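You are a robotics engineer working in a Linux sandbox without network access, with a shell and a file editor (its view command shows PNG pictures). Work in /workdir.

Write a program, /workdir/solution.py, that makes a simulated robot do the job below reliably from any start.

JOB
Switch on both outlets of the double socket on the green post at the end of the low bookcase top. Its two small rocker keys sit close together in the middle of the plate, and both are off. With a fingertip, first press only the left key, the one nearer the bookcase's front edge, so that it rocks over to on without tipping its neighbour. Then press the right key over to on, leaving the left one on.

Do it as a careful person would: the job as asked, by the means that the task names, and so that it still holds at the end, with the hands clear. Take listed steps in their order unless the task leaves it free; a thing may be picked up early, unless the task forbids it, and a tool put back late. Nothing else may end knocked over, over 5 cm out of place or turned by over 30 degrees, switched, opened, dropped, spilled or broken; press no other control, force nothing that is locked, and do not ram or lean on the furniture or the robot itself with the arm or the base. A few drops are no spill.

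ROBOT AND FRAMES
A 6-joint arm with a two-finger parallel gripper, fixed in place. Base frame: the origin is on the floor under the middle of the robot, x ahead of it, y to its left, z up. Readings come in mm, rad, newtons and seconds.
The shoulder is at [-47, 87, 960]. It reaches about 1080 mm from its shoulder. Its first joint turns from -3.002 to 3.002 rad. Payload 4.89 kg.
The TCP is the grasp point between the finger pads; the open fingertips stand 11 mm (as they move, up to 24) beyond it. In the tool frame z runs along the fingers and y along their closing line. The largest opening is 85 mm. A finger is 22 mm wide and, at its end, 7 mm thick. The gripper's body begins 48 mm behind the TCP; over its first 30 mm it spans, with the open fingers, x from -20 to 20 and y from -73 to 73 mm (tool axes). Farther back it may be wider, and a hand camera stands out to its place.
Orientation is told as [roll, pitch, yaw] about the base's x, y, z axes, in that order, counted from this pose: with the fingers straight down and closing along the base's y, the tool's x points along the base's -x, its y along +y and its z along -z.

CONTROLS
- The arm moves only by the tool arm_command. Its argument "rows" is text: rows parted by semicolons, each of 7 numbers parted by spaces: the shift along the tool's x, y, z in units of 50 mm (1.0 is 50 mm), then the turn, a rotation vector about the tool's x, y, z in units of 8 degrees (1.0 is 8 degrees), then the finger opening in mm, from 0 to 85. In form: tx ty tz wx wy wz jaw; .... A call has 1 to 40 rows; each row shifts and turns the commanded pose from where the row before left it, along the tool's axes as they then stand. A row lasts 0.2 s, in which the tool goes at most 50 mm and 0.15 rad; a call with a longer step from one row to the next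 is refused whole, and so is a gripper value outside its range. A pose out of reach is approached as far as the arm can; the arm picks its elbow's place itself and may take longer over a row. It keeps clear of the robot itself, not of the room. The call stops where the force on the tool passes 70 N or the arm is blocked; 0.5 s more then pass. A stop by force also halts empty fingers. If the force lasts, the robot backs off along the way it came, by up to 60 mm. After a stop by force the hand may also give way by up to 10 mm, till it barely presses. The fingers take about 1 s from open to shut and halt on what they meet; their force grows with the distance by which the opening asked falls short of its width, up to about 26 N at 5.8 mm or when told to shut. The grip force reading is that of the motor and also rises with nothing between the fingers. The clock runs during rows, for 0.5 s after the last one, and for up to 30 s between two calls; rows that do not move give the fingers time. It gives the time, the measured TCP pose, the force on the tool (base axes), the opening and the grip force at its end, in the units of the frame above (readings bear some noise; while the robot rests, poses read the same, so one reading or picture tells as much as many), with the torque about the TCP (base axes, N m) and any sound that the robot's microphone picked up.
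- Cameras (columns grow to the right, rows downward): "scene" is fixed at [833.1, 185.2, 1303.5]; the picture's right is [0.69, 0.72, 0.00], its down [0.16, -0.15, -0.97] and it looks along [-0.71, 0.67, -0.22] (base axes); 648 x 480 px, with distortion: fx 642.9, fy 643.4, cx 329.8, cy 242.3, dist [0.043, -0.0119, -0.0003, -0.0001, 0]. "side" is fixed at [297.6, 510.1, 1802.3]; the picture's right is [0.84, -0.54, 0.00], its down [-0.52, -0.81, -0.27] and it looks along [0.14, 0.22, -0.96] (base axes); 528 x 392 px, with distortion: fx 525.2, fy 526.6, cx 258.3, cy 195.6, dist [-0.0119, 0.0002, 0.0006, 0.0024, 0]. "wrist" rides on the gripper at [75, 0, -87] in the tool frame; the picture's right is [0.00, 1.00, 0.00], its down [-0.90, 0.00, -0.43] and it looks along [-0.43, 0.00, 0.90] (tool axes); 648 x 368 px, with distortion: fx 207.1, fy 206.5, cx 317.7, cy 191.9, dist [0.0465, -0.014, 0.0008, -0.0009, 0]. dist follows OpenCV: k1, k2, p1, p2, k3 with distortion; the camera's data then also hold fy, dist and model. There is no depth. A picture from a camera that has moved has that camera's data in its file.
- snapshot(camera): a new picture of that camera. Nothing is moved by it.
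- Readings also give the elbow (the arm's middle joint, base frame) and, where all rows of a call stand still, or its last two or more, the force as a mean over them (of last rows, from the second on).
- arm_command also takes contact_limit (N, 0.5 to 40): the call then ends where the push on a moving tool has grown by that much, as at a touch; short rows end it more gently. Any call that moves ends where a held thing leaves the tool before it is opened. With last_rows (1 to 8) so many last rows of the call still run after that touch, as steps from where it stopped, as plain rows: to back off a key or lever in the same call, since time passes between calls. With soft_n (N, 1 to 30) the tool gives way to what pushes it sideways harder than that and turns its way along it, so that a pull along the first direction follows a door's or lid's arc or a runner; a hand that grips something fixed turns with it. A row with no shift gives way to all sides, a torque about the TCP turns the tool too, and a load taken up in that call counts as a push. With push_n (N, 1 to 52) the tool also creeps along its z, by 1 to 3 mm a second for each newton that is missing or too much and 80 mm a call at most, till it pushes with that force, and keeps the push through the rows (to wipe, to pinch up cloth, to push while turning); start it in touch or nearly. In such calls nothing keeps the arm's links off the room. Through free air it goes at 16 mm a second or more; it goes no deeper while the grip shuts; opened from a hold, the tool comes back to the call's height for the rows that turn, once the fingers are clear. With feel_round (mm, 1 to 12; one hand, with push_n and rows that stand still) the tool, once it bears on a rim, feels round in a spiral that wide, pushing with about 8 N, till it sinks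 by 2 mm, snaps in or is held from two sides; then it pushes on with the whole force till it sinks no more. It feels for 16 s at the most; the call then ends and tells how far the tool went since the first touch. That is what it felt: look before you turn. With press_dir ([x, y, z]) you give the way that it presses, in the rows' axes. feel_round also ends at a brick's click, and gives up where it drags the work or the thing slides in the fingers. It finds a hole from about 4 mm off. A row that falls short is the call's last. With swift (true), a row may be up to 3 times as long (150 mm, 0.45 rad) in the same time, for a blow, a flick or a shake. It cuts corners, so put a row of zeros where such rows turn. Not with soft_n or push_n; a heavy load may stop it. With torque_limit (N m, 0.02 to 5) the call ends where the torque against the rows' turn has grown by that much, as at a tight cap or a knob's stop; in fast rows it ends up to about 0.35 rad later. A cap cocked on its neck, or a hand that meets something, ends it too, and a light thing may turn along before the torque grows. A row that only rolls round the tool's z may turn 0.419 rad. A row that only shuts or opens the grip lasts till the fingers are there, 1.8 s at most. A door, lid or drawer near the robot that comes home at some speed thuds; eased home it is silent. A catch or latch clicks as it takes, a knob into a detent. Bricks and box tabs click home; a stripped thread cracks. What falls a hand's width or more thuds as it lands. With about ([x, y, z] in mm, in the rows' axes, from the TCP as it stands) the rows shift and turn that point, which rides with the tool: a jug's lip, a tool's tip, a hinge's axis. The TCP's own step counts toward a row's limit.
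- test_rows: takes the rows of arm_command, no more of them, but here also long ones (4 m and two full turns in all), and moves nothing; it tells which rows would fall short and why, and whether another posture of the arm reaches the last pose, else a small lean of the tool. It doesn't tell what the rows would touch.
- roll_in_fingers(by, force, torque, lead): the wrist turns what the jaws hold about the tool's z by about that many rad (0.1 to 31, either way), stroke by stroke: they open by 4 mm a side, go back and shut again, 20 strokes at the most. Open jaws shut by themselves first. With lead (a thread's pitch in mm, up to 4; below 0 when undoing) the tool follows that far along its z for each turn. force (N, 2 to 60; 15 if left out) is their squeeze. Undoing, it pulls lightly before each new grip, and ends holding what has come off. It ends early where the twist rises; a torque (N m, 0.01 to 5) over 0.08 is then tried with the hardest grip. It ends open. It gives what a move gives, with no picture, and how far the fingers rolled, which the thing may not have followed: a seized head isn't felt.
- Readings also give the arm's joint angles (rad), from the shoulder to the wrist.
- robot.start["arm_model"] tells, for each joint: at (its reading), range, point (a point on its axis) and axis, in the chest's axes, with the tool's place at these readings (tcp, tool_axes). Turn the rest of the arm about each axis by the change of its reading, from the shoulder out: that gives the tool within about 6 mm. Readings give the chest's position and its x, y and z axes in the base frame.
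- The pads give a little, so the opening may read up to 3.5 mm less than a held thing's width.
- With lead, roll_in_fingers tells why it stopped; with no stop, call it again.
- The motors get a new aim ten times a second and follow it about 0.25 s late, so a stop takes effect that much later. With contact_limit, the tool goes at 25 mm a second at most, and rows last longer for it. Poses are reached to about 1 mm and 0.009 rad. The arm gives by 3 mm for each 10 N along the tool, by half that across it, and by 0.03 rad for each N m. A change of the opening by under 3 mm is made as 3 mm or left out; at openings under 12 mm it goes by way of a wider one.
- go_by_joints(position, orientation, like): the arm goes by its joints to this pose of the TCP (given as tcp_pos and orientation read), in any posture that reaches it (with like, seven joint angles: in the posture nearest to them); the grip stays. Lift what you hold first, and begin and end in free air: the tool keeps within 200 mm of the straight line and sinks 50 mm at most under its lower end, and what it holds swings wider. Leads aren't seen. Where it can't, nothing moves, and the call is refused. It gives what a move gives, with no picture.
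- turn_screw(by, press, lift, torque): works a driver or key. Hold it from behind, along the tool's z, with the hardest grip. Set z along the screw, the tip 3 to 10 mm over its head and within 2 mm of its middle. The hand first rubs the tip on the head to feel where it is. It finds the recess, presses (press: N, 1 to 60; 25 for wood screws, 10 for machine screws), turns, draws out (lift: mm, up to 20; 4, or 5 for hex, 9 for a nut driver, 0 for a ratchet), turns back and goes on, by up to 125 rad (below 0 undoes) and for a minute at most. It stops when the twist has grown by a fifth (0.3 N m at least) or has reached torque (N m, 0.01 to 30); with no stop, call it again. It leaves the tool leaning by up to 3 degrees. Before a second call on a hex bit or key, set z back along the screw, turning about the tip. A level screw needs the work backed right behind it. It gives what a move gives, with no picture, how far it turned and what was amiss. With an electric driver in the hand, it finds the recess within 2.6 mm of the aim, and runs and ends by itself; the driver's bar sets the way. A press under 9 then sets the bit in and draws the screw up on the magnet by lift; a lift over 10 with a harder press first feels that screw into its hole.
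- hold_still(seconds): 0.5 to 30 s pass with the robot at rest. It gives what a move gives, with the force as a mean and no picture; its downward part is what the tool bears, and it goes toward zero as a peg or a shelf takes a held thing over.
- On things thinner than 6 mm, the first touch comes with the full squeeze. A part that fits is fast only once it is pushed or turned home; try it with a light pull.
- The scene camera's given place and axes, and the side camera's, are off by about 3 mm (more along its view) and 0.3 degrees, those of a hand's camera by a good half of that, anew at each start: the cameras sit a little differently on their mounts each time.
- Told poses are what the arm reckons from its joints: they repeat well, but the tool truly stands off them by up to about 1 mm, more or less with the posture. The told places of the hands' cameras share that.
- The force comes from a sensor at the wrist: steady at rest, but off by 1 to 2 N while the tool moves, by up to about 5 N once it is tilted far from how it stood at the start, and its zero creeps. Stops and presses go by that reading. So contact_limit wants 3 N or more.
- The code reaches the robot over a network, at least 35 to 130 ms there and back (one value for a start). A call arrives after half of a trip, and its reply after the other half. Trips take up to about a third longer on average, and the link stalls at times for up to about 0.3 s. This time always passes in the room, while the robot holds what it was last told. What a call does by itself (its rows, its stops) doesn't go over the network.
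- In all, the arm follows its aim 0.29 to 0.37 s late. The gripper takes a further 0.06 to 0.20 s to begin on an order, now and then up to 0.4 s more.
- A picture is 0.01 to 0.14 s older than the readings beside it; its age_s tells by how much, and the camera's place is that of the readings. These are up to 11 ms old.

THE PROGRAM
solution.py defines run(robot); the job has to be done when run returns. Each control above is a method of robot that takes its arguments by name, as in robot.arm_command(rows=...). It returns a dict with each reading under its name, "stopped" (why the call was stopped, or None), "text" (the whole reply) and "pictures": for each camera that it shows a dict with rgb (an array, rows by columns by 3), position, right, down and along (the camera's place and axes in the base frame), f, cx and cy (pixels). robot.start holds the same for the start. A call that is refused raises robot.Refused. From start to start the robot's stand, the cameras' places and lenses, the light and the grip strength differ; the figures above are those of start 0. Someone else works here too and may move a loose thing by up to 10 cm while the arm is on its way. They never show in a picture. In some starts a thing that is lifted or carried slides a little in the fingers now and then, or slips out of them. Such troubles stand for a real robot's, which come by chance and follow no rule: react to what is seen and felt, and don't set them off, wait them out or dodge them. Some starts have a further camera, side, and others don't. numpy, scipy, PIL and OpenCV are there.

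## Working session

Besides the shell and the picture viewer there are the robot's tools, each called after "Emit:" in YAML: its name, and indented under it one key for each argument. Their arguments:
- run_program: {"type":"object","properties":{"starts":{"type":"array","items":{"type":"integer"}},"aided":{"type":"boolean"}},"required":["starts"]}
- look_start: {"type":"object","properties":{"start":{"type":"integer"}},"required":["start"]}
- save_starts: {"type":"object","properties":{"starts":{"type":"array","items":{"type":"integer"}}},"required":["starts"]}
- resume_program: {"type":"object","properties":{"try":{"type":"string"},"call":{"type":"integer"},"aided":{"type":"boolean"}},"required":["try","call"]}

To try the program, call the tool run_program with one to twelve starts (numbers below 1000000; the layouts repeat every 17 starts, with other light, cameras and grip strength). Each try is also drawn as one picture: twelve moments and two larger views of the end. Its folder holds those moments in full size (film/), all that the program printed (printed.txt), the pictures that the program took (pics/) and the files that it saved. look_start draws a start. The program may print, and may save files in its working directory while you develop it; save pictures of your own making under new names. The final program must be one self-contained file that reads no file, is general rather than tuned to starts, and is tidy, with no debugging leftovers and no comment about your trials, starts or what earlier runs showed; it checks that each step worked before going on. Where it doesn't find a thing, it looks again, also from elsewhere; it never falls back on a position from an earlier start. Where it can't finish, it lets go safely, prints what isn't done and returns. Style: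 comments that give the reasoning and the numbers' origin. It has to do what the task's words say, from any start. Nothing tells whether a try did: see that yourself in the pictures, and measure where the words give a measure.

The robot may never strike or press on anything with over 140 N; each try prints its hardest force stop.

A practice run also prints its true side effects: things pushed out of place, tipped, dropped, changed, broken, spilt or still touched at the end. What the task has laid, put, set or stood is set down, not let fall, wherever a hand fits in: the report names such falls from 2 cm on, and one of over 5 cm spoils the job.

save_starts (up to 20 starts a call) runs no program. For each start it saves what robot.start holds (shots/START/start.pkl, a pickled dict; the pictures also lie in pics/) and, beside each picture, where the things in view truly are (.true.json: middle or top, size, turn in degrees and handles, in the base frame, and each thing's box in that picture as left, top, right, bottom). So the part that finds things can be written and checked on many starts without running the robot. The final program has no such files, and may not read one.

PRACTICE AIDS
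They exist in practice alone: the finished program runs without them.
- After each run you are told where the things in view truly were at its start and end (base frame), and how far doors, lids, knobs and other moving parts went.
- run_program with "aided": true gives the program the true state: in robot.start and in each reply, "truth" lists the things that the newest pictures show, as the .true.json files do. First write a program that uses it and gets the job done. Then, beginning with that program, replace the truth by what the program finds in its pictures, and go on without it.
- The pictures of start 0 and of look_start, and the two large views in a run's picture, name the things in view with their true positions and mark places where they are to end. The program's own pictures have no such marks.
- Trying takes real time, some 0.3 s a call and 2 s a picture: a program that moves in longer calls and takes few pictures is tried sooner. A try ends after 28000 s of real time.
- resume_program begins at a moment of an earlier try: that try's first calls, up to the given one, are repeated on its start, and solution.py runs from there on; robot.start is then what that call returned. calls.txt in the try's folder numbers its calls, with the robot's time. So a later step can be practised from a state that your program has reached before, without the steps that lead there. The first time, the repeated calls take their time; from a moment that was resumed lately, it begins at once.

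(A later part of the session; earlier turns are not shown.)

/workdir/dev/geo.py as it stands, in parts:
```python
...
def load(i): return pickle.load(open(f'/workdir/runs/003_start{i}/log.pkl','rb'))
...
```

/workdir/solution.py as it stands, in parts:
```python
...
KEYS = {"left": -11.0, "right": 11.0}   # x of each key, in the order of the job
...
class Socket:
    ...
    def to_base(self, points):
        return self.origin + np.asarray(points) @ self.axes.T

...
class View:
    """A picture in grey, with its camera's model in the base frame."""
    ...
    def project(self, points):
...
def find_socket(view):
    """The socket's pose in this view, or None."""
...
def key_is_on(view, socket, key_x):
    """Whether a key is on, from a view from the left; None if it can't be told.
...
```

```bash
cd /workdir && cmp solution.py dev/main.py && ls runs | tail -15 && ls runs/011_start2001 runs/011_start2001/pics && cat runs/011_start20*/printed.txt && cat solution.py
```

```text
010_start115
010_start123
010_start127
011_start2001
011_start2002
011_start2003
011_start2004
011_start2005
011_start2006
011_start2007
011_start2008
011_start2009
011_start2010
011_start2011
011_start2012
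runs/011_start2001:
calls.txt
film
film.png
pics
printed.txt
solution.py

runs/011_start2001/pics:
000_scene.json
000_scene.png
000_side.json
000_side.png
000_wrist.json
000_wrist.png
008_wrist.json
008_wrist.png
010_wrist.json
010_wrist.png
017_wrist.json
017_wrist.png
024_wrist.json
024_wrist.png
Both keys are on.
Both keys are on.
Both keys are on.
Both keys are on.
Both keys are on.
Both keys are on.
Both keys are on.
Both keys are on.
Both keys are on.
Both keys are on.
Both keys are on.
Both keys are on.
"""Switch on both keys of the double socket on the green post, the left one first.

The six dark pin slots give the socket's place, first roughly from a fixed camera,
then closely from the hand camera. The shut fingertips press the raised lower half
of each key, and a look from the side tells which way the keys then lean.

Lengths are in mm. The socket's frame has its origin midway between the keys'
pivots, x to the right along the plate, y into the post and z up.
"""
import cv2
import numpy as np
from scipy import ndimage
from scipy.optimize import least_squares
from scipy.spatial import cKDTree
from scipy.spatial.transform import Rotation

# The socket, measured in close pictures: a 13 A twin plate of about 142 x 84 mm.
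PLATE_Y = 0.7                       # its face lies just behind the pivots
SLOTS = np.array([[x, PLATE_Y, z] for x, z in [
    (-34.9, -15.3), (34.9, -15.3),                                  # earth pins
    (-45.9, -36.6), (-23.9, -36.6), (23.9, -36.6), (45.9, -36.6)]])  # neutral, live
KEYS = {"left": -11.0, "right": 11.0}   # x of each key, in the order of the job
KEY_HALF_WIDTH = 6.0
KEY_FACE = 5.5                      # the face stands this far before the pivot
KEY_LEAN = 9.0                      # degrees: -9 is off (lower end out), +9 is on

# The hand, in the tool frame. A finger is 22 mm wide and reaches 24 mm beyond the
# TCP when shut, so with the hand tilted down this edge of the tips touches first.
TIP = np.array([11.0, 0.0, 24.0])
# The light side faces of the open pads, measured in the hand camera's pictures:
# their width, their spacing beyond the opening, and the middle of their rear ends.
PAD_WIDTH = 5.2
PAD_EXTRA_SPACING = 7.3
PAD_HEEL = np.array([10.9, 0.0, -25.8])
JAW_OPEN, JAW_SHUT = 85.0, 0.0

# The plate faces across the arm's reach, so a level hand would line up the wrist's
# axes. 30 degrees down avoids that and keeps the camera over 40 mm off the post.
TILT = np.radians(30.0)

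# Places of the TCP in the socket's frame. In the pictures the post's front edge is at
# x = -220, the panel behind the bookcase at x = +215 and the bookcase top at z = -165.
# Of each list of views, the later ones serve only if the first shows too little.
OUTSIDE = np.array([-340.0, -170.0, 120.0])     # room to turn the hand
FAR_VIEWS = np.array([[0.0, -170, 20], [-50, -140, -10], [0, -130, -30]])
NEAR_VIEWS = np.array([[0.0, -60, -55], [-20, -70, -45], [15, -80, -50]])
SIDE_VIEWS = np.array([[-70.0, -55, -65], [-95, -65, -65], [-55, -55, -55]])

# A key is 22 mm tall. Within 3 mm of the pivot a push has too little lever, and
# beyond 10 mm it is at the key's end, so aim between. Further tries go to each side.
PRESS_HEIGHTS = (-6.0, -4.0, -8.0, -6.0)
PRESS_OUTWARD = 1.0     # aim off the key's middle, away from its neighbour
PRESS_CLEAR = 30.0      # the tips travel between views and keys this far out
PRESS_FROM = 16.0       # the raised end is 7 mm before the pivot; this clears it
PRESS_TO = -2.0         # the key's stop is 4.5 mm before the pivot; the arm gives 3
PRESS_FORCE = 8.0       # N: a key goes over at about 3 N, the sensor errs by 2 N
GUARD_FORCE = 10.0      # N: ends a move near the plate at an unplanned touch

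UP = np.array([0.0, 0.0, 1.0])
TOOL_DOWN = np.diag([-1.0, 1.0, -1.0])      # the tool's axes at orientation zero


class Trouble(Exception):
    """A step has failed in a way that trying it again does not mend."""


class Socket:
    """The socket's frame in the base frame. The post is upright, so yaw suffices."""

    def __init__(self, origin, yaw):
        self.origin = np.asarray(origin, float)
        self.yaw = float(yaw)
        self.axes = Rotation.from_euler("z", self.yaw).as_matrix()

    def to_base(self, points):
        return self.origin + np.asarray(points) @ self.axes.T

    def hand_axes(self, tilt=TILT):
        """Tool axes that point at the plate, tilted down, with the camera on top."""
        inward = self.axes[:, 1]
        x = inward * np.sin(tilt) + UP * np.cos(tilt)
        z = inward * np.cos(tilt) - UP * np.sin(tilt)
        return np.column_stack([x, np.cross(z, x), z])


class View:
    """A picture in grey, with its camera's model in the base frame."""

    def __init__(self, picture, position=None):
        self.grey = picture["rgb"].astype(np.float32).mean(axis=2)
        self.position = np.asarray(picture["position"] if position is None else position, float)
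        self.axes = np.array([picture[name] for name in ("right", "down", "along")], float)
        self.focal = np.array([picture["f"], picture.get("fy", picture["f"])], float)
        self.centre = np.array([picture["cx"], picture["cy"]], float)
        self.dist = np.asarray(picture.get("dist", np.zeros(5)), float)

    def project(self, points):
        local = (points - self.position) @ self.axes.T
        depth = np.maximum(local[..., 2], 1.0)
        x, y = local[..., 0] / depth, local[..., 1] / depth
        k1, k2, p1, p2, k3 = self.dist
        r2 = x * x + y * y
        radial = 1 + r2 * (k1 + r2 * (k2 + r2 * k3))
        bent = np.stack([x * radial + 2 * p1 * x * y + p2 * (r2 + 2 * x * x),
                         y * radial + 2 * p2 * x * y + p1 * (r2 + 2 * y * y)], axis=-1)
        return bent * self.focal + self.centre

    def rays(self, pixels):
        bent = ((pixels - self.centre) / self.focal).reshape(-1, 1, 2)
        flat = cv2.undistortPoints(bent, np.eye(3), self.dist).reshape(-1, 2)
        return np.column_stack([flat, np.ones(len(flat))]) @ self.axes

    def sample(self, points):
        """Log brightness at these points, so that contrasts don't depend on the light."""
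        pixels = self.project(points)
        values = ndimage.map_coordinates(self.grey, [pixels[..., 1], pixels[..., 0]],
                                         order=1, mode="nearest")
        return np.log(values + 5.0)


# ---------------------------------------------------------------- seeing

def dark_spots(view, contrast):
    """Middles of small patches that are darker than their surround by this share."""
    grey = cv2.GaussianBlur(view.grey, (0, 0), 0.6)
    surround = cv2.medianBlur(grey.astype(np.uint8), 21) + 0.5
    darkness = 1.0 - grey / surround
    labels, count = ndimage.label(darkness > contrast)
    areas = np.bincount(labels.ravel(), minlength=count + 1)[1:]
    wanted = 1 + np.flatnonzero((areas >= 2) & (areas <= 300))
    # The cap keeps a slot's lit inner wall from pulling its middle aside.
    middles = ndimage.center_of_mass(np.minimum(darkness, 0.5), labels, wanted)
    return np.array(middles).reshape(-1, 2)[:, ::-1]


def socket_guesses(view, spots):
    """Poses that put at least five slots on dark spots, the best first.

    Two spots taken as a level pair of slots of known spacing fix a pose. Three
    separate pairs are tried, so that one hidden or glinting slot does no harm.
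    """
    rays = view.rays(spots)
    a, b = np.nonzero(rays[:, None, 2] * rays[None, :, 2] > 1e-4)
    span = rays[b] * (rays[a, 2] / rays[b, 2])[:, None] - rays[a]
    length = np.linalg.norm(span, axis=1) + 1e-9
    right = span / length[:, None]
    inward = np.cross(UP, right)
    # Seen over 60 degrees from face on, the pattern is too squashed to be trusted.
    facing = np.sum(inward * rays[a], axis=1) / np.linalg.norm(rays[a], axis=1) > 0.5
    tree, guesses = cKDTree(spots), []
    for first, second in ((0, 1), (2, 5), (3, 4)):
        depth = (SLOTS[second, 0] - SLOTS[first, 0]) / length
        place = view.position + rays[a] * depth[:, None]
        scale = view.focal[0] / depth           # pixels per mm
        # Under 0.3 px/mm a slot is too small to see; 1300 mm is beyond the arm.
        keep = facing & (scale > 0.3) & (depth > 50) & (np.hypot(*place[:, :2].T) < 1300)
        if not keep.any():
            continue
        axes = np.stack([right[keep], inward[keep], np.tile(UP, (keep.sum(), 1))], axis=1)
        origins = place[keep] - SLOTS[first] @ axes
        misses = tree.query(view.project(origins[:, None] + SLOTS @ axes))[0] / scale[keep, None]
        for i in np.flatnonzero((misses < 3.0).sum(axis=1) >= 5):
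            yaw = np.arctan2(axes[i, 0, 1], axes[i, 0, 0])
            guesses.append((np.minimum(misses[i], 3.0).sum(), Socket(origins[i], yaw)))
    return [socket for _, socket in sorted(guesses, key=lambda guess: guess[0])]


def fit_socket(view, spots, guess):
    """The pose that best lays the slots on their spots, or None if they don't fit."""
    scale = view.focal[0] / ((guess.origin - view.position) @ view.axes[2])
    misses, nearest = cKDTree(spots).query(view.project(guess.to_base(SLOTS)))
    seen = misses < 3.0 * scale
    if len(set(nearest[seen])) < 5:
        return None

    def errors(pose):
        slots = Socket(pose[:3], pose[3]).to_base(SLOTS[seen])
        return (view.project(slots) - spots[nearest[seen]]).ravel()

    fit = least_squares(errors, [*guess.origin, guess.yaw], x_scale=[1, 1, 1, 0.01],
                        loss="soft_l1", f_scale=0.5)
    # A spot's middle is good to about 0.3 px, a slot's lit wall shifts it 0.3 mm.
    if np.sqrt(np.mean(fit.fun ** 2)) > 0.5 + 0.3 * scale:
        return None
    return Socket(fit.x[:3], fit.x[3])


def looks_like_plate(view, socket):
    """Leaves and shelf holes also make six spots, but not on a smooth, light plate.

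    The light falls off across the plate, so only nearby places are compared.
    """
    def brightness(x, z):
        return view.sample(socket.to_base(np.stack(np.broadcast_arrays(x, PLATE_Y, z), axis=-1)))

    xs, zs = np.linspace(-60, 60, 13), np.linspace(-55, -5, 11)
    # Steps from the plate to the post at its left, right and lower rim: 0.15 or more.
    rims = (brightness(-64, zs) - brightness(-79, zs), brightness(64, zs) - brightness(79, zs),
            brightness(xs, -56) - brightness(xs, -70))
    grain = np.abs(brightness(xs, -46) - brightness(xs, -54))
    slots = brightness(SLOTS[:, 0], SLOTS[:, 2] - 11) - brightness(SLOTS[:, 0], SLOTS[:, 2])
    return (all(np.percentile(rim, 30) > 0.06 for rim in rims)
            and np.median(grain) < 0.15 and np.median(slots) > 0.2)


def find_socket(view):
    """The socket's pose in this view, or None."""
    for contrast in (0.25, 0.15):       # the lower one for a blurred picture
        spots = dark_spots(view, contrast)
        if len(spots) < 5:
            continue
        for guess in socket_guesses(view, spots):
            if looks_like_plate(view, guess):
                socket = fit_socket(view, spots, guess)
                if socket is not None:
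                    return socket
    return None


def camera_mount(view, tcp, axes, opening):
    """The hand camera's true place in the tool frame from the open pads, or None.

    Its told place can be 4 mm off, as much as the whole margin on a key. Laid onto
    the plane of the pads' sides, the picture shows them shifted and scaled by that
    error; their known spacing and rear ends undo it.
    """
    step = 0.1
    ys, zs = np.arange(-62, 62, step), np.arange(-38, -4, step)
    grid = np.stack(np.broadcast_arrays(PAD_HEEL[0], ys[None, :], zs[:, None]), axis=-1)
    flat = view.sample(tcp + grid @ axes.T)
    # Each side face is a light strip between dark parts: a rise, then a fall.
    slope = ndimage.gaussian_filter1d(flat[zs > -17].mean(axis=0), 5, order=1) / step
    strip = np.minimum(np.interp(ys - PAD_WIDTH / 2, ys, slope),
                       -np.interp(ys + PAD_WIDTH / 2, ys, slope))
    spacing = opening + PAD_EXTRA_SPACING
    heels = []
    for side in (-1, 1):
        i = np.argmax(np.where(np.abs(ys - side * spacing / 2) < 10, strip, -np.inf))
        along = flat[:, np.abs(ys - ys[i]) < 1.5].mean(axis=1)
        rise = ndimage.gaussian_filter1d(along, 7, order=1) / step
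        j = np.argmax(np.where(zs < -15, rise, -np.inf))
        if min(strip[i], rise[j]) < 0.08:       # per mm; a clear edge has over 0.2
            return None
        heels.append(np.array([PAD_HEEL[0], ys[i], zs[j]]))
    told = axes.T @ (view.position - tcp)
    mount = PAD_HEEL - (np.mean(heels, axis=0) - told) * spacing / (heels[1][1] - heels[0][1])
    level = abs(heels[0][2] - heels[1][2]) < 2.0
    return mount if level and np.linalg.norm(mount - told) < 12.0 else None


def key_is_on(view, socket, key_x):
    """Whether a key is on, from a view from the left; None if it can't be told.

    From there the right edge of the key's face stands out against the key's shadow,
    and its slant follows the key's lean. The lean that fits this edge best is taken.
    """
    leans = np.arange(-18.0, 18.1, 1.0)
    shifts = np.arange(-2.5, 2.51, 0.25)        # allows for the error of the pose
    along = np.linspace(-8.0, 7.0, 31)          # short of the rounded corners
    angle = np.radians(leans)[:, None, None]
    edge = np.stack(np.broadcast_arrays(
        key_x + KEY_HALF_WIDTH + shifts[None, :, None],
        -KEY_FACE * np.cos(angle) - along * np.sin(angle),
        -KEY_FACE * np.sin(angle) + along * np.cos(angle)), axis=-1)
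    across = np.array([0.6, 0.0, 0.0])          # about a pixel to each side
    drop = view.sample(socket.to_base(edge - across)) - view.sample(socket.to_base(edge + across))
    sharpness = drop.mean(axis=2).max(axis=1)
    lean = leans[np.argmax(sharpness)]
    if sharpness.max() < 0.05 or abs(abs(lean) - KEY_LEAN) > 6.0:
        return None
    return bool(lean > 0)


# ---------------------------------------------------------------- moving

class Arm:
    """Straight moves of the tool, and pictures with the hand camera's true place."""

    def __init__(self, robot):
        self.robot = robot
        self.reading = robot.start
        self.jaw = JAW_OPEN
        self.mount = None

    @property
    def tcp(self):
        return np.array(self.reading["tcp_pos"], float)

    @property
    def axes(self):
        return Rotation.from_euler("xyz", self.reading["orientation"]).as_matrix() @ TOOL_DOWN

    def send(self, rows, **options):
        text = "; ".join(" ".join(f"{value:.5f}" for value in (*row, self.jaw)) for row in rows)
        self.reading = self.robot.arm_command(rows=text, **options)
        return self.reading

    def line(self, tcp, axes, step=35.0, **options):
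        """One call along the straight line to a pose, well under the rows' limits."""
        shift, now = tcp - self.tcp, self.axes
        turn = Rotation.from_matrix(now.T @ axes).as_rotvec()
        count = int(np.clip(np.ceil(max(np.linalg.norm(shift) / step,
                                        np.linalg.norm(turn) / 0.12)), 1, 40))
        rows = []
        for _ in range(count):      # in the command's units of 50 mm and 8 degrees
            rows.append([*(now.T @ shift / count / 50.0), *(turn / count / np.radians(8.0))])
            now = now @ Rotation.from_rotvec(turn / count).as_matrix()
        return self.send(rows, **options)

    def move(self, tcp, axes, **options):
        """Go to a pose through free air, and make sure that the tool got there."""
        for _ in range(3):
            stopped = self.line(tcp, axes, **options)["stopped"]
            if stopped:
                raise Trouble(f"a move through free air was stopped: {stopped}")
            askew = Rotation.from_matrix(self.axes.T @ axes).magnitude()
            # Poses are reached to about 1 mm and 0.009 rad.
            if np.linalg.norm(tcp - self.tcp) < 2.5 and askew < 0.03:
                return
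        raise Trouble("the arm did not reach a pose on its way")

    def set_jaw(self, opening):
        self.jaw = opening
        for _ in range(2):
            # Seven still rows last 1.4 s; the fingers need about 1 s.
            if abs(self.send([[0.0] * 6] * 7)["gripper_width"] - opening) < 2.0:
                return
        raise Trouble("the fingers did not reach their opening")

    def view(self, camera):
        picture = self.robot.snapshot(camera=camera)["pictures"][camera]
        if camera == "wrist" and self.mount is not None:
            return View(picture, self.tcp + self.axes @ self.mount)
        return View(picture)

    def calibrate(self, view):
        if self.reading["gripper_width"] > JAW_OPEN - 2.0:
            self.mount = camera_mount(view, self.tcp, self.axes, self.reading["gripper_width"])


# ---------------------------------------------------------------- the job

class Job:
    def __init__(self, robot):
        self.robot = robot
        self.arm = Arm(robot)
        self.socket = None
        self.over_bookcase = False
        self.on = dict.fromkeys(KEYS, False)

    def go(self, place):
        self.arm.move(self.socket.to_base(place), self.socket.hand_axes())

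    def search(self):
        """Find the socket from afar. The hand itself may be what hides it."""
        arm, cameras = self.arm, self.robot.start["pictures"]
        # At 460 mm from the base's axis the hand can swing between the robot's body
        # and the bookcase, whose front is about 580 mm or more away.
        level = arm.tcp * [1, 1, 0]
        drawn_in = arm.tcp - level * (1.0 - 460.0 / np.linalg.norm(level))
        axes = arm.axes

        def swung(angle, rise):
            turn = Rotation.from_euler("z", angle).as_matrix()
            return turn @ drawn_in + UP * rise, turn @ axes

        for pose in (None, swung(0.0, 50.0), swung(0.25, 50.0), swung(-0.25, 0.0)):
            # Any change of place serves here, so a move may fall short.
            if pose is not None and arm.line(*pose)["stopped"]:
                raise Trouble("the arm was stopped while looking for the socket")
            for camera in sorted(cameras, key=lambda name: name != "scene"):
                self.socket = find_socket(View(cameras[camera]) if pose is None
                                          else arm.view(camera))
                if self.socket is not None:
                    return
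        raise Trouble("the socket was not found")

    def approach(self):
        """Turn the hand in the open before the bookcase, then bring it in beside the post."""
        arm = self.arm
        arm.calibrate(View(self.robot.start["pictures"]["wrist"]))
        self.search()
        # A straight line would cut in towards the robot's body, so go by an arc.
        outside = self.socket.to_base(OUTSIDE)
        halfway = (arm.tcp + outside) / 2
        radius = (np.hypot(*arm.tcp[:2]) + np.hypot(*outside[:2])) / 2
        halfway[:2] *= radius / np.hypot(*halfway[:2])
        arm.move(halfway, arm.axes)
        for tilt in (np.pi / 2, TILT):
            arm.move(outside, self.socket.hand_axes(tilt))
            if arm.mount is None:
                arm.calibrate(arm.view("wrist"))
        if arm.mount is None:
            print("The pads were not seen clearly; using the hand camera's told place.")
        arm.set_jaw(JAW_SHUT)
        self.over_bookcase = True
        # A fixed camera is good to about 20 mm, the far view to about 5 mm.
        self.locate(FAR_VIEWS, within=60.0)
        self.locate(NEAR_VIEWS, within=15.0)

    def locate(self, places, within):
        """Measure the socket anew from the first of these places that shows it."""
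        for place in places:
            self.go(place)
            found = find_socket(self.arm.view("wrist"))
            if found is not None and np.linalg.norm(found.origin - self.socket.origin) < within:
                self.socket = found
                return
        raise Trouble("the hand camera did not find the socket")

    def read_keys(self):
        """Each key's state as seen from the side; None where no view tells it."""
        states = dict.fromkeys(KEYS)
        for place in SIDE_VIEWS:
            self.go(place)
            view = self.arm.view("wrist")
            socket = find_socket(view) or self.socket
            for name, x in KEYS.items():
                if states[name] is None:
                    states[name] = key_is_on(view, socket, x)
            if None not in states.values():
                break
        return states

    def press(self, name, height):
        """Push a key's lower half square to the plate. Tells whether it clicked."""
        arm, axes = self.arm, self.socket.hand_axes()
        x = KEYS[name] + np.sign(KEYS[name]) * PRESS_OUTWARD

        def tip_at(distance):
            return self.socket.to_base([x, -distance, height]) - axes @ TIP

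        arm.move(tip_at(PRESS_CLEAR), axes)
        arm.move(tip_at(PRESS_FROM), axes, contact_limit=GUARD_FORCE)
        # Rows of 1 mm make 5 mm/s, so the arm's lag of 0.3 s adds only some 4 N.
        reply = arm.line(tip_at(PRESS_TO), axes, step=1.0, contact_limit=PRESS_FORCE)
        # Straight back, so that the tips are clear of both keys before they go sideways.
        arm.move(tip_at(PRESS_CLEAR), axes)
        return "click" in reply["text"]

    def switch_on(self):
        """Press the first key that isn't on, and look at both, until both are on."""
        heights = {name: list(PRESS_HEIGHTS) for name in KEYS}
        while self.still_off():
            name = self.still_off()[0]
            if not heights[name]:
                raise Trouble(f"the {name} key did not stay on")
            if len(heights[name]) < len(PRESS_HEIGHTS):
                self.locate(NEAR_VIEWS, within=15.0)
            clicked = self.press(name, heights[name].pop(0))
            # A click doesn't prove that the key stayed over, so what is seen counts first.
            for key, seen in self.read_keys().items():
                if seen is None:
                    if key == name:
                        self.on[key] = clicked
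                        print(f"The {key} key was not seen clearly; going by its click.")
                    continue
                if key != name and seen != self.on[key]:
                    print(f"The {key} key tipped while the {name} one was pressed.")
                self.on[key] = seen

    def still_off(self):
        return [name for name in KEYS if not self.on[name]]

    def withdraw(self):
        """Straight away from the post first, then out over the bookcase's front edge."""
        if not self.over_bookcase:
            return
        place = (self.arm.tcp - self.socket.origin) @ self.socket.axes
        self.arm.move(self.socket.to_base([place[0], OUTSIDE[1], place[2]]), self.arm.axes)
        self.go(OUTSIDE)


def run(robot):
    job = Job(robot)
    try:
        job.approach()
        job.switch_on()
    except (Trouble, robot.Refused) as trouble:
        print(f"Could not finish: {trouble}.")
    try:
        job.withdraw()
    except (Trouble, robot.Refused) as trouble:
        print(f"The hand is not fully withdrawn: {trouble}.")
    missing = job.still_off()
    print(f"Not switched on: {' and '.join(missing)} key." if missing else "Both keys are on.")
```

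View /workdir/runs/011_start2001/film.png

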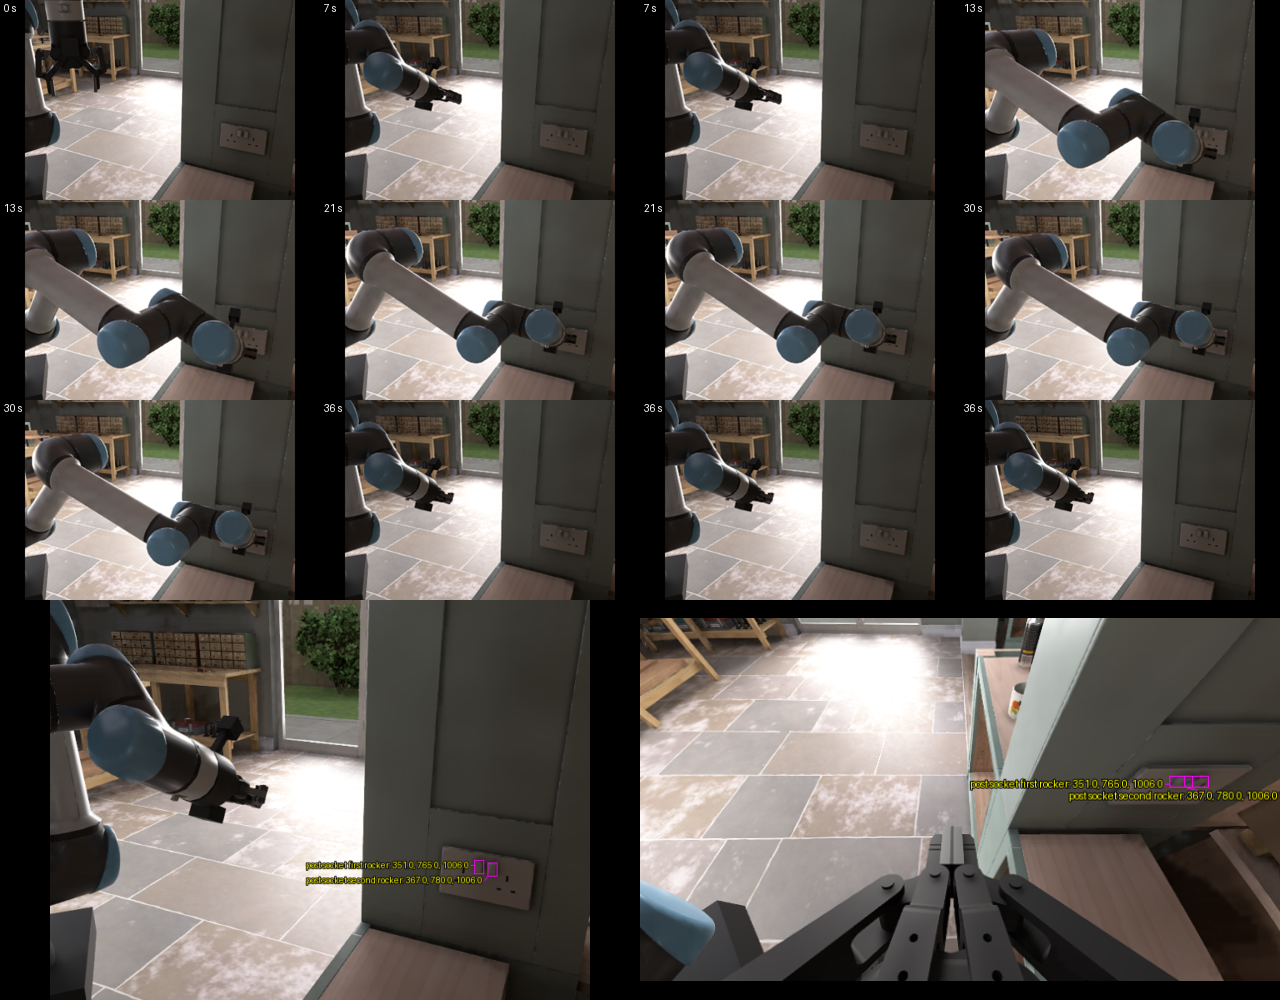

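```bash
cd /workdir && cat runs/011_start2001/calls.txt | cut -c1-140 && cat > dev/sheet_final.py <<'E'
import sys, json, glob, numpy as np, cv2
sys.path.insert(0,'/workdir')
import solution as S
from PIL import Image
tiles=[]
for d in sorted(glob.glob('runs/011_start20*')):
    fs=sorted(glob.glob(d+'/pics/*_wrist.png'))[-2:]
    row=[]
    for k,f in enumerate(fs):
        j=json.load(open(f[:-4]+'.json')); rgb=np.array(Image.open(f).convert('RGB'))
        p=dict(j); p['rgb']=rgb
        try:
            v=S.View(p)
        except Exception as e:
            print(j); raise
        s=S.find_socket(v)
        c=v.project(s.to_base([0,-4,0])).astype(int)
        crop=rgb[c[1]-26:c[1]+26,c[0]-34:c[0]+34].astype(np.float32)
        lo,hi=np.percentile(crop,1),np.percentile(crop,99.5)
        crop=np.clip((crop-lo)/(hi-lo)*255,0,255).astype(np.uint8)
        crop=cv2.resize(crop,(272,208),interpolation=cv2.INTER_CUBIC)
        st=[S.key_is_on(v,s,x) for x in S.KEYS.values()]
        print(d[-4:],k+1,st)
        cv2.putText(crop,f'{d[-4:]} after press {k+1}',(4,16),0,0.5,(255,255,0),1)
        row.append(crop)
    tiles.append(np.hstack(row))
sheet=np.vstack([np.hstack(tiles[i:i+2]) for i in range(0,12,2)])
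Image.fromarray(sheet).save('dev/sheet_final.png')
E
python3 dev/sheet_final.py; cmp solution.py runs/011_start2001/solution.py && echo same
```

```text
1 1.7 s arm_command
2 3.8 s arm_command
3 6.5 s arm_command
4 10.0 s arm_command
5 12.9 s arm_command
6 13.0 s snapshot
7 14.5 s arm_command
8 14.6 s snapshot
9 15.8 s arm_command
10 17.1 s arm_command
11 21.0 s arm_command
12 21.9 s arm_command
13 23.2 s arm_command
14 23.3 s snapshot
15 24.7 s arm_command
16 25.9 s arm_command
17 29.7 s arm_command
18 30.6 s arm_command
19 31.9 s arm_command
20 32.0 s snapshot
21 33.6 s arm_command
22 36.3 s arm_command
2001 1 [True, False]
2001 2 [True, True]
2002 1 [True, False]
2002 2 [True, True]
2003 1 [True, False]
2003 2 [True, True]
2004 1 [True, False]
2004 2 [True, True]
2005 1 [True, False]
2005 2 [True, True]
2006 1 [True, False]
2006 2 [True, True]
2007 1 [True, False]
2007 2 [True, True]
2008 1 [True, False]
2008 2 [True, True]
2009 1 [True, False]
2009 2 [True, True]
2010 1 [True, False]
2010 2 [True, True]
2011 1 [True, False]
2011 2 [True, True]
2012 1 [True, False]
2012 2 [True, True]
same
```

View /workdir/dev/sheet_final.png

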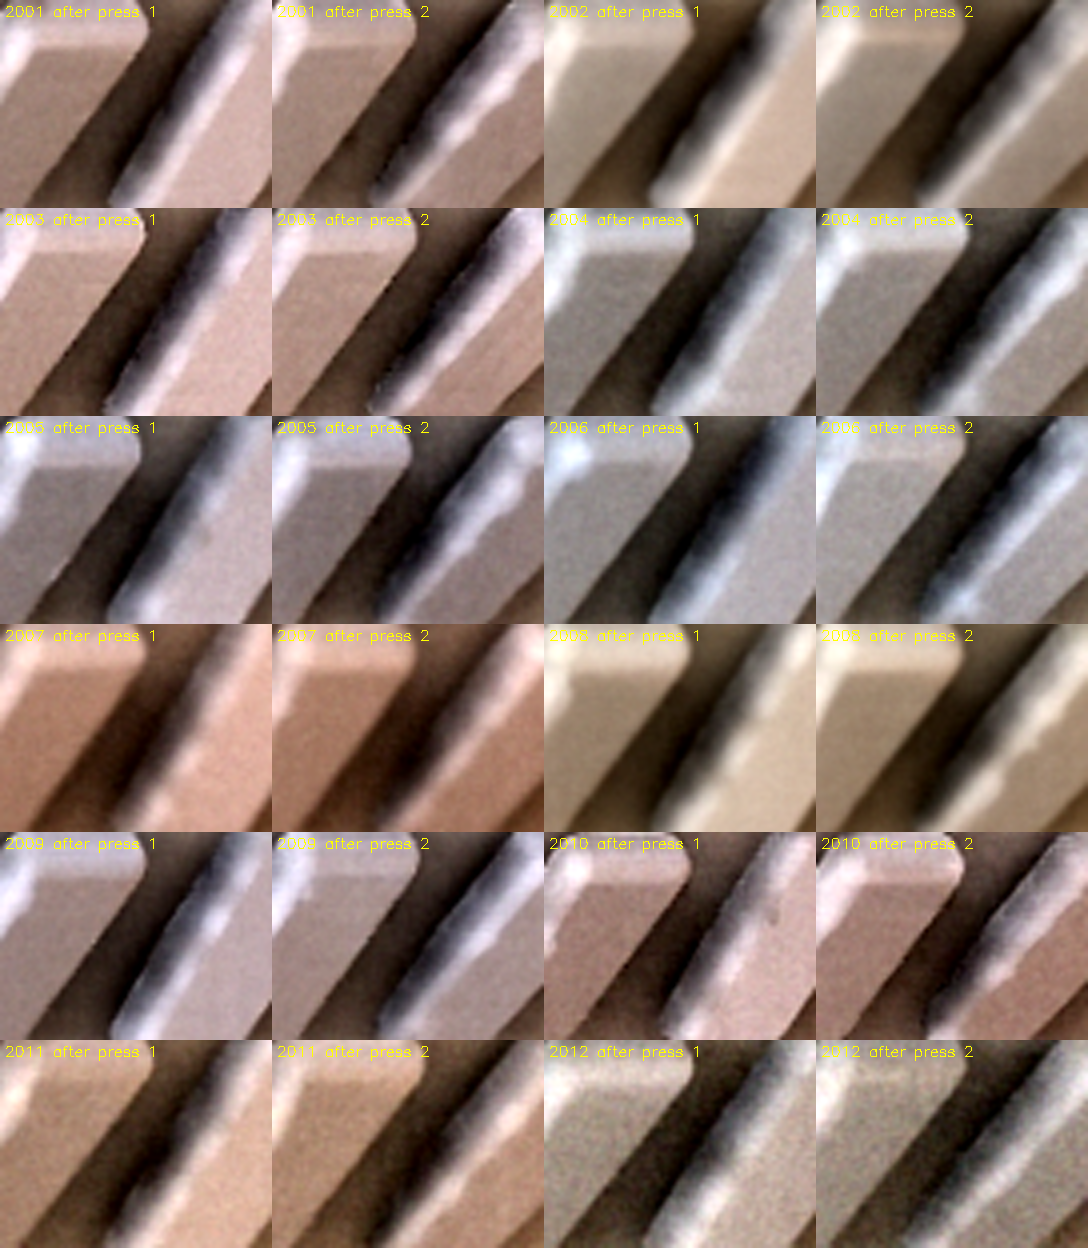

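```bash
cd /workdir && sed -i 's/c\[1\]-26:c\[1\]+26,c\[0\]-34:c\[0\]+34/max(c[1]-58,0):c[1]+50,c[0]-70:c[0]+72/; s/sheet_final.png/sheet_final_wide.png/' dev/sheet_final.py && python3 dev/sheet_final.py >/dev/null && echo ok
```

```text
ok
```

View /workdir/dev/sheet_final_wide.png

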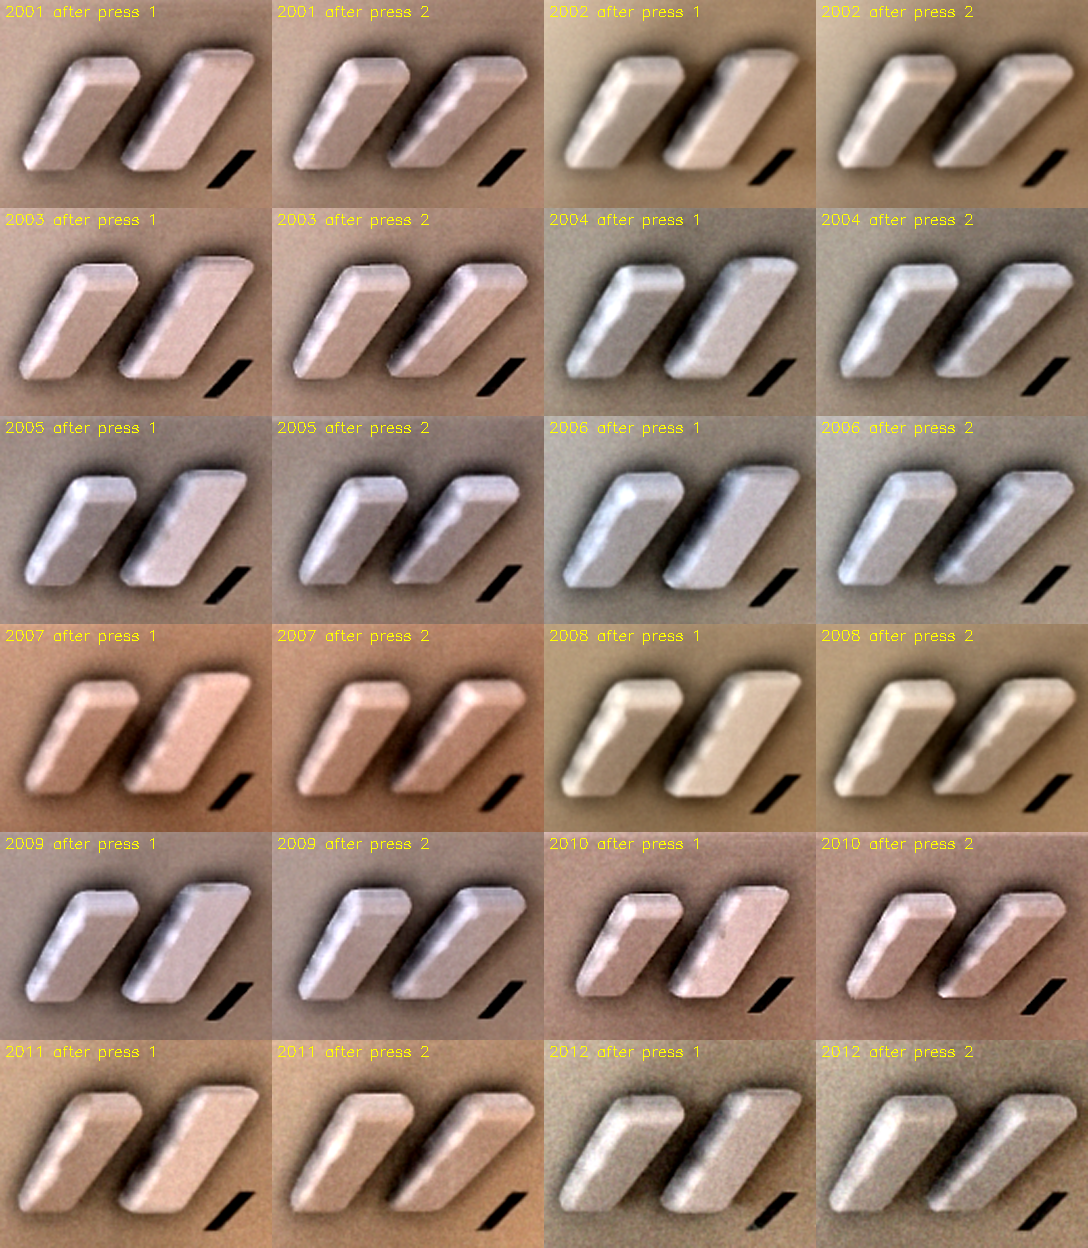

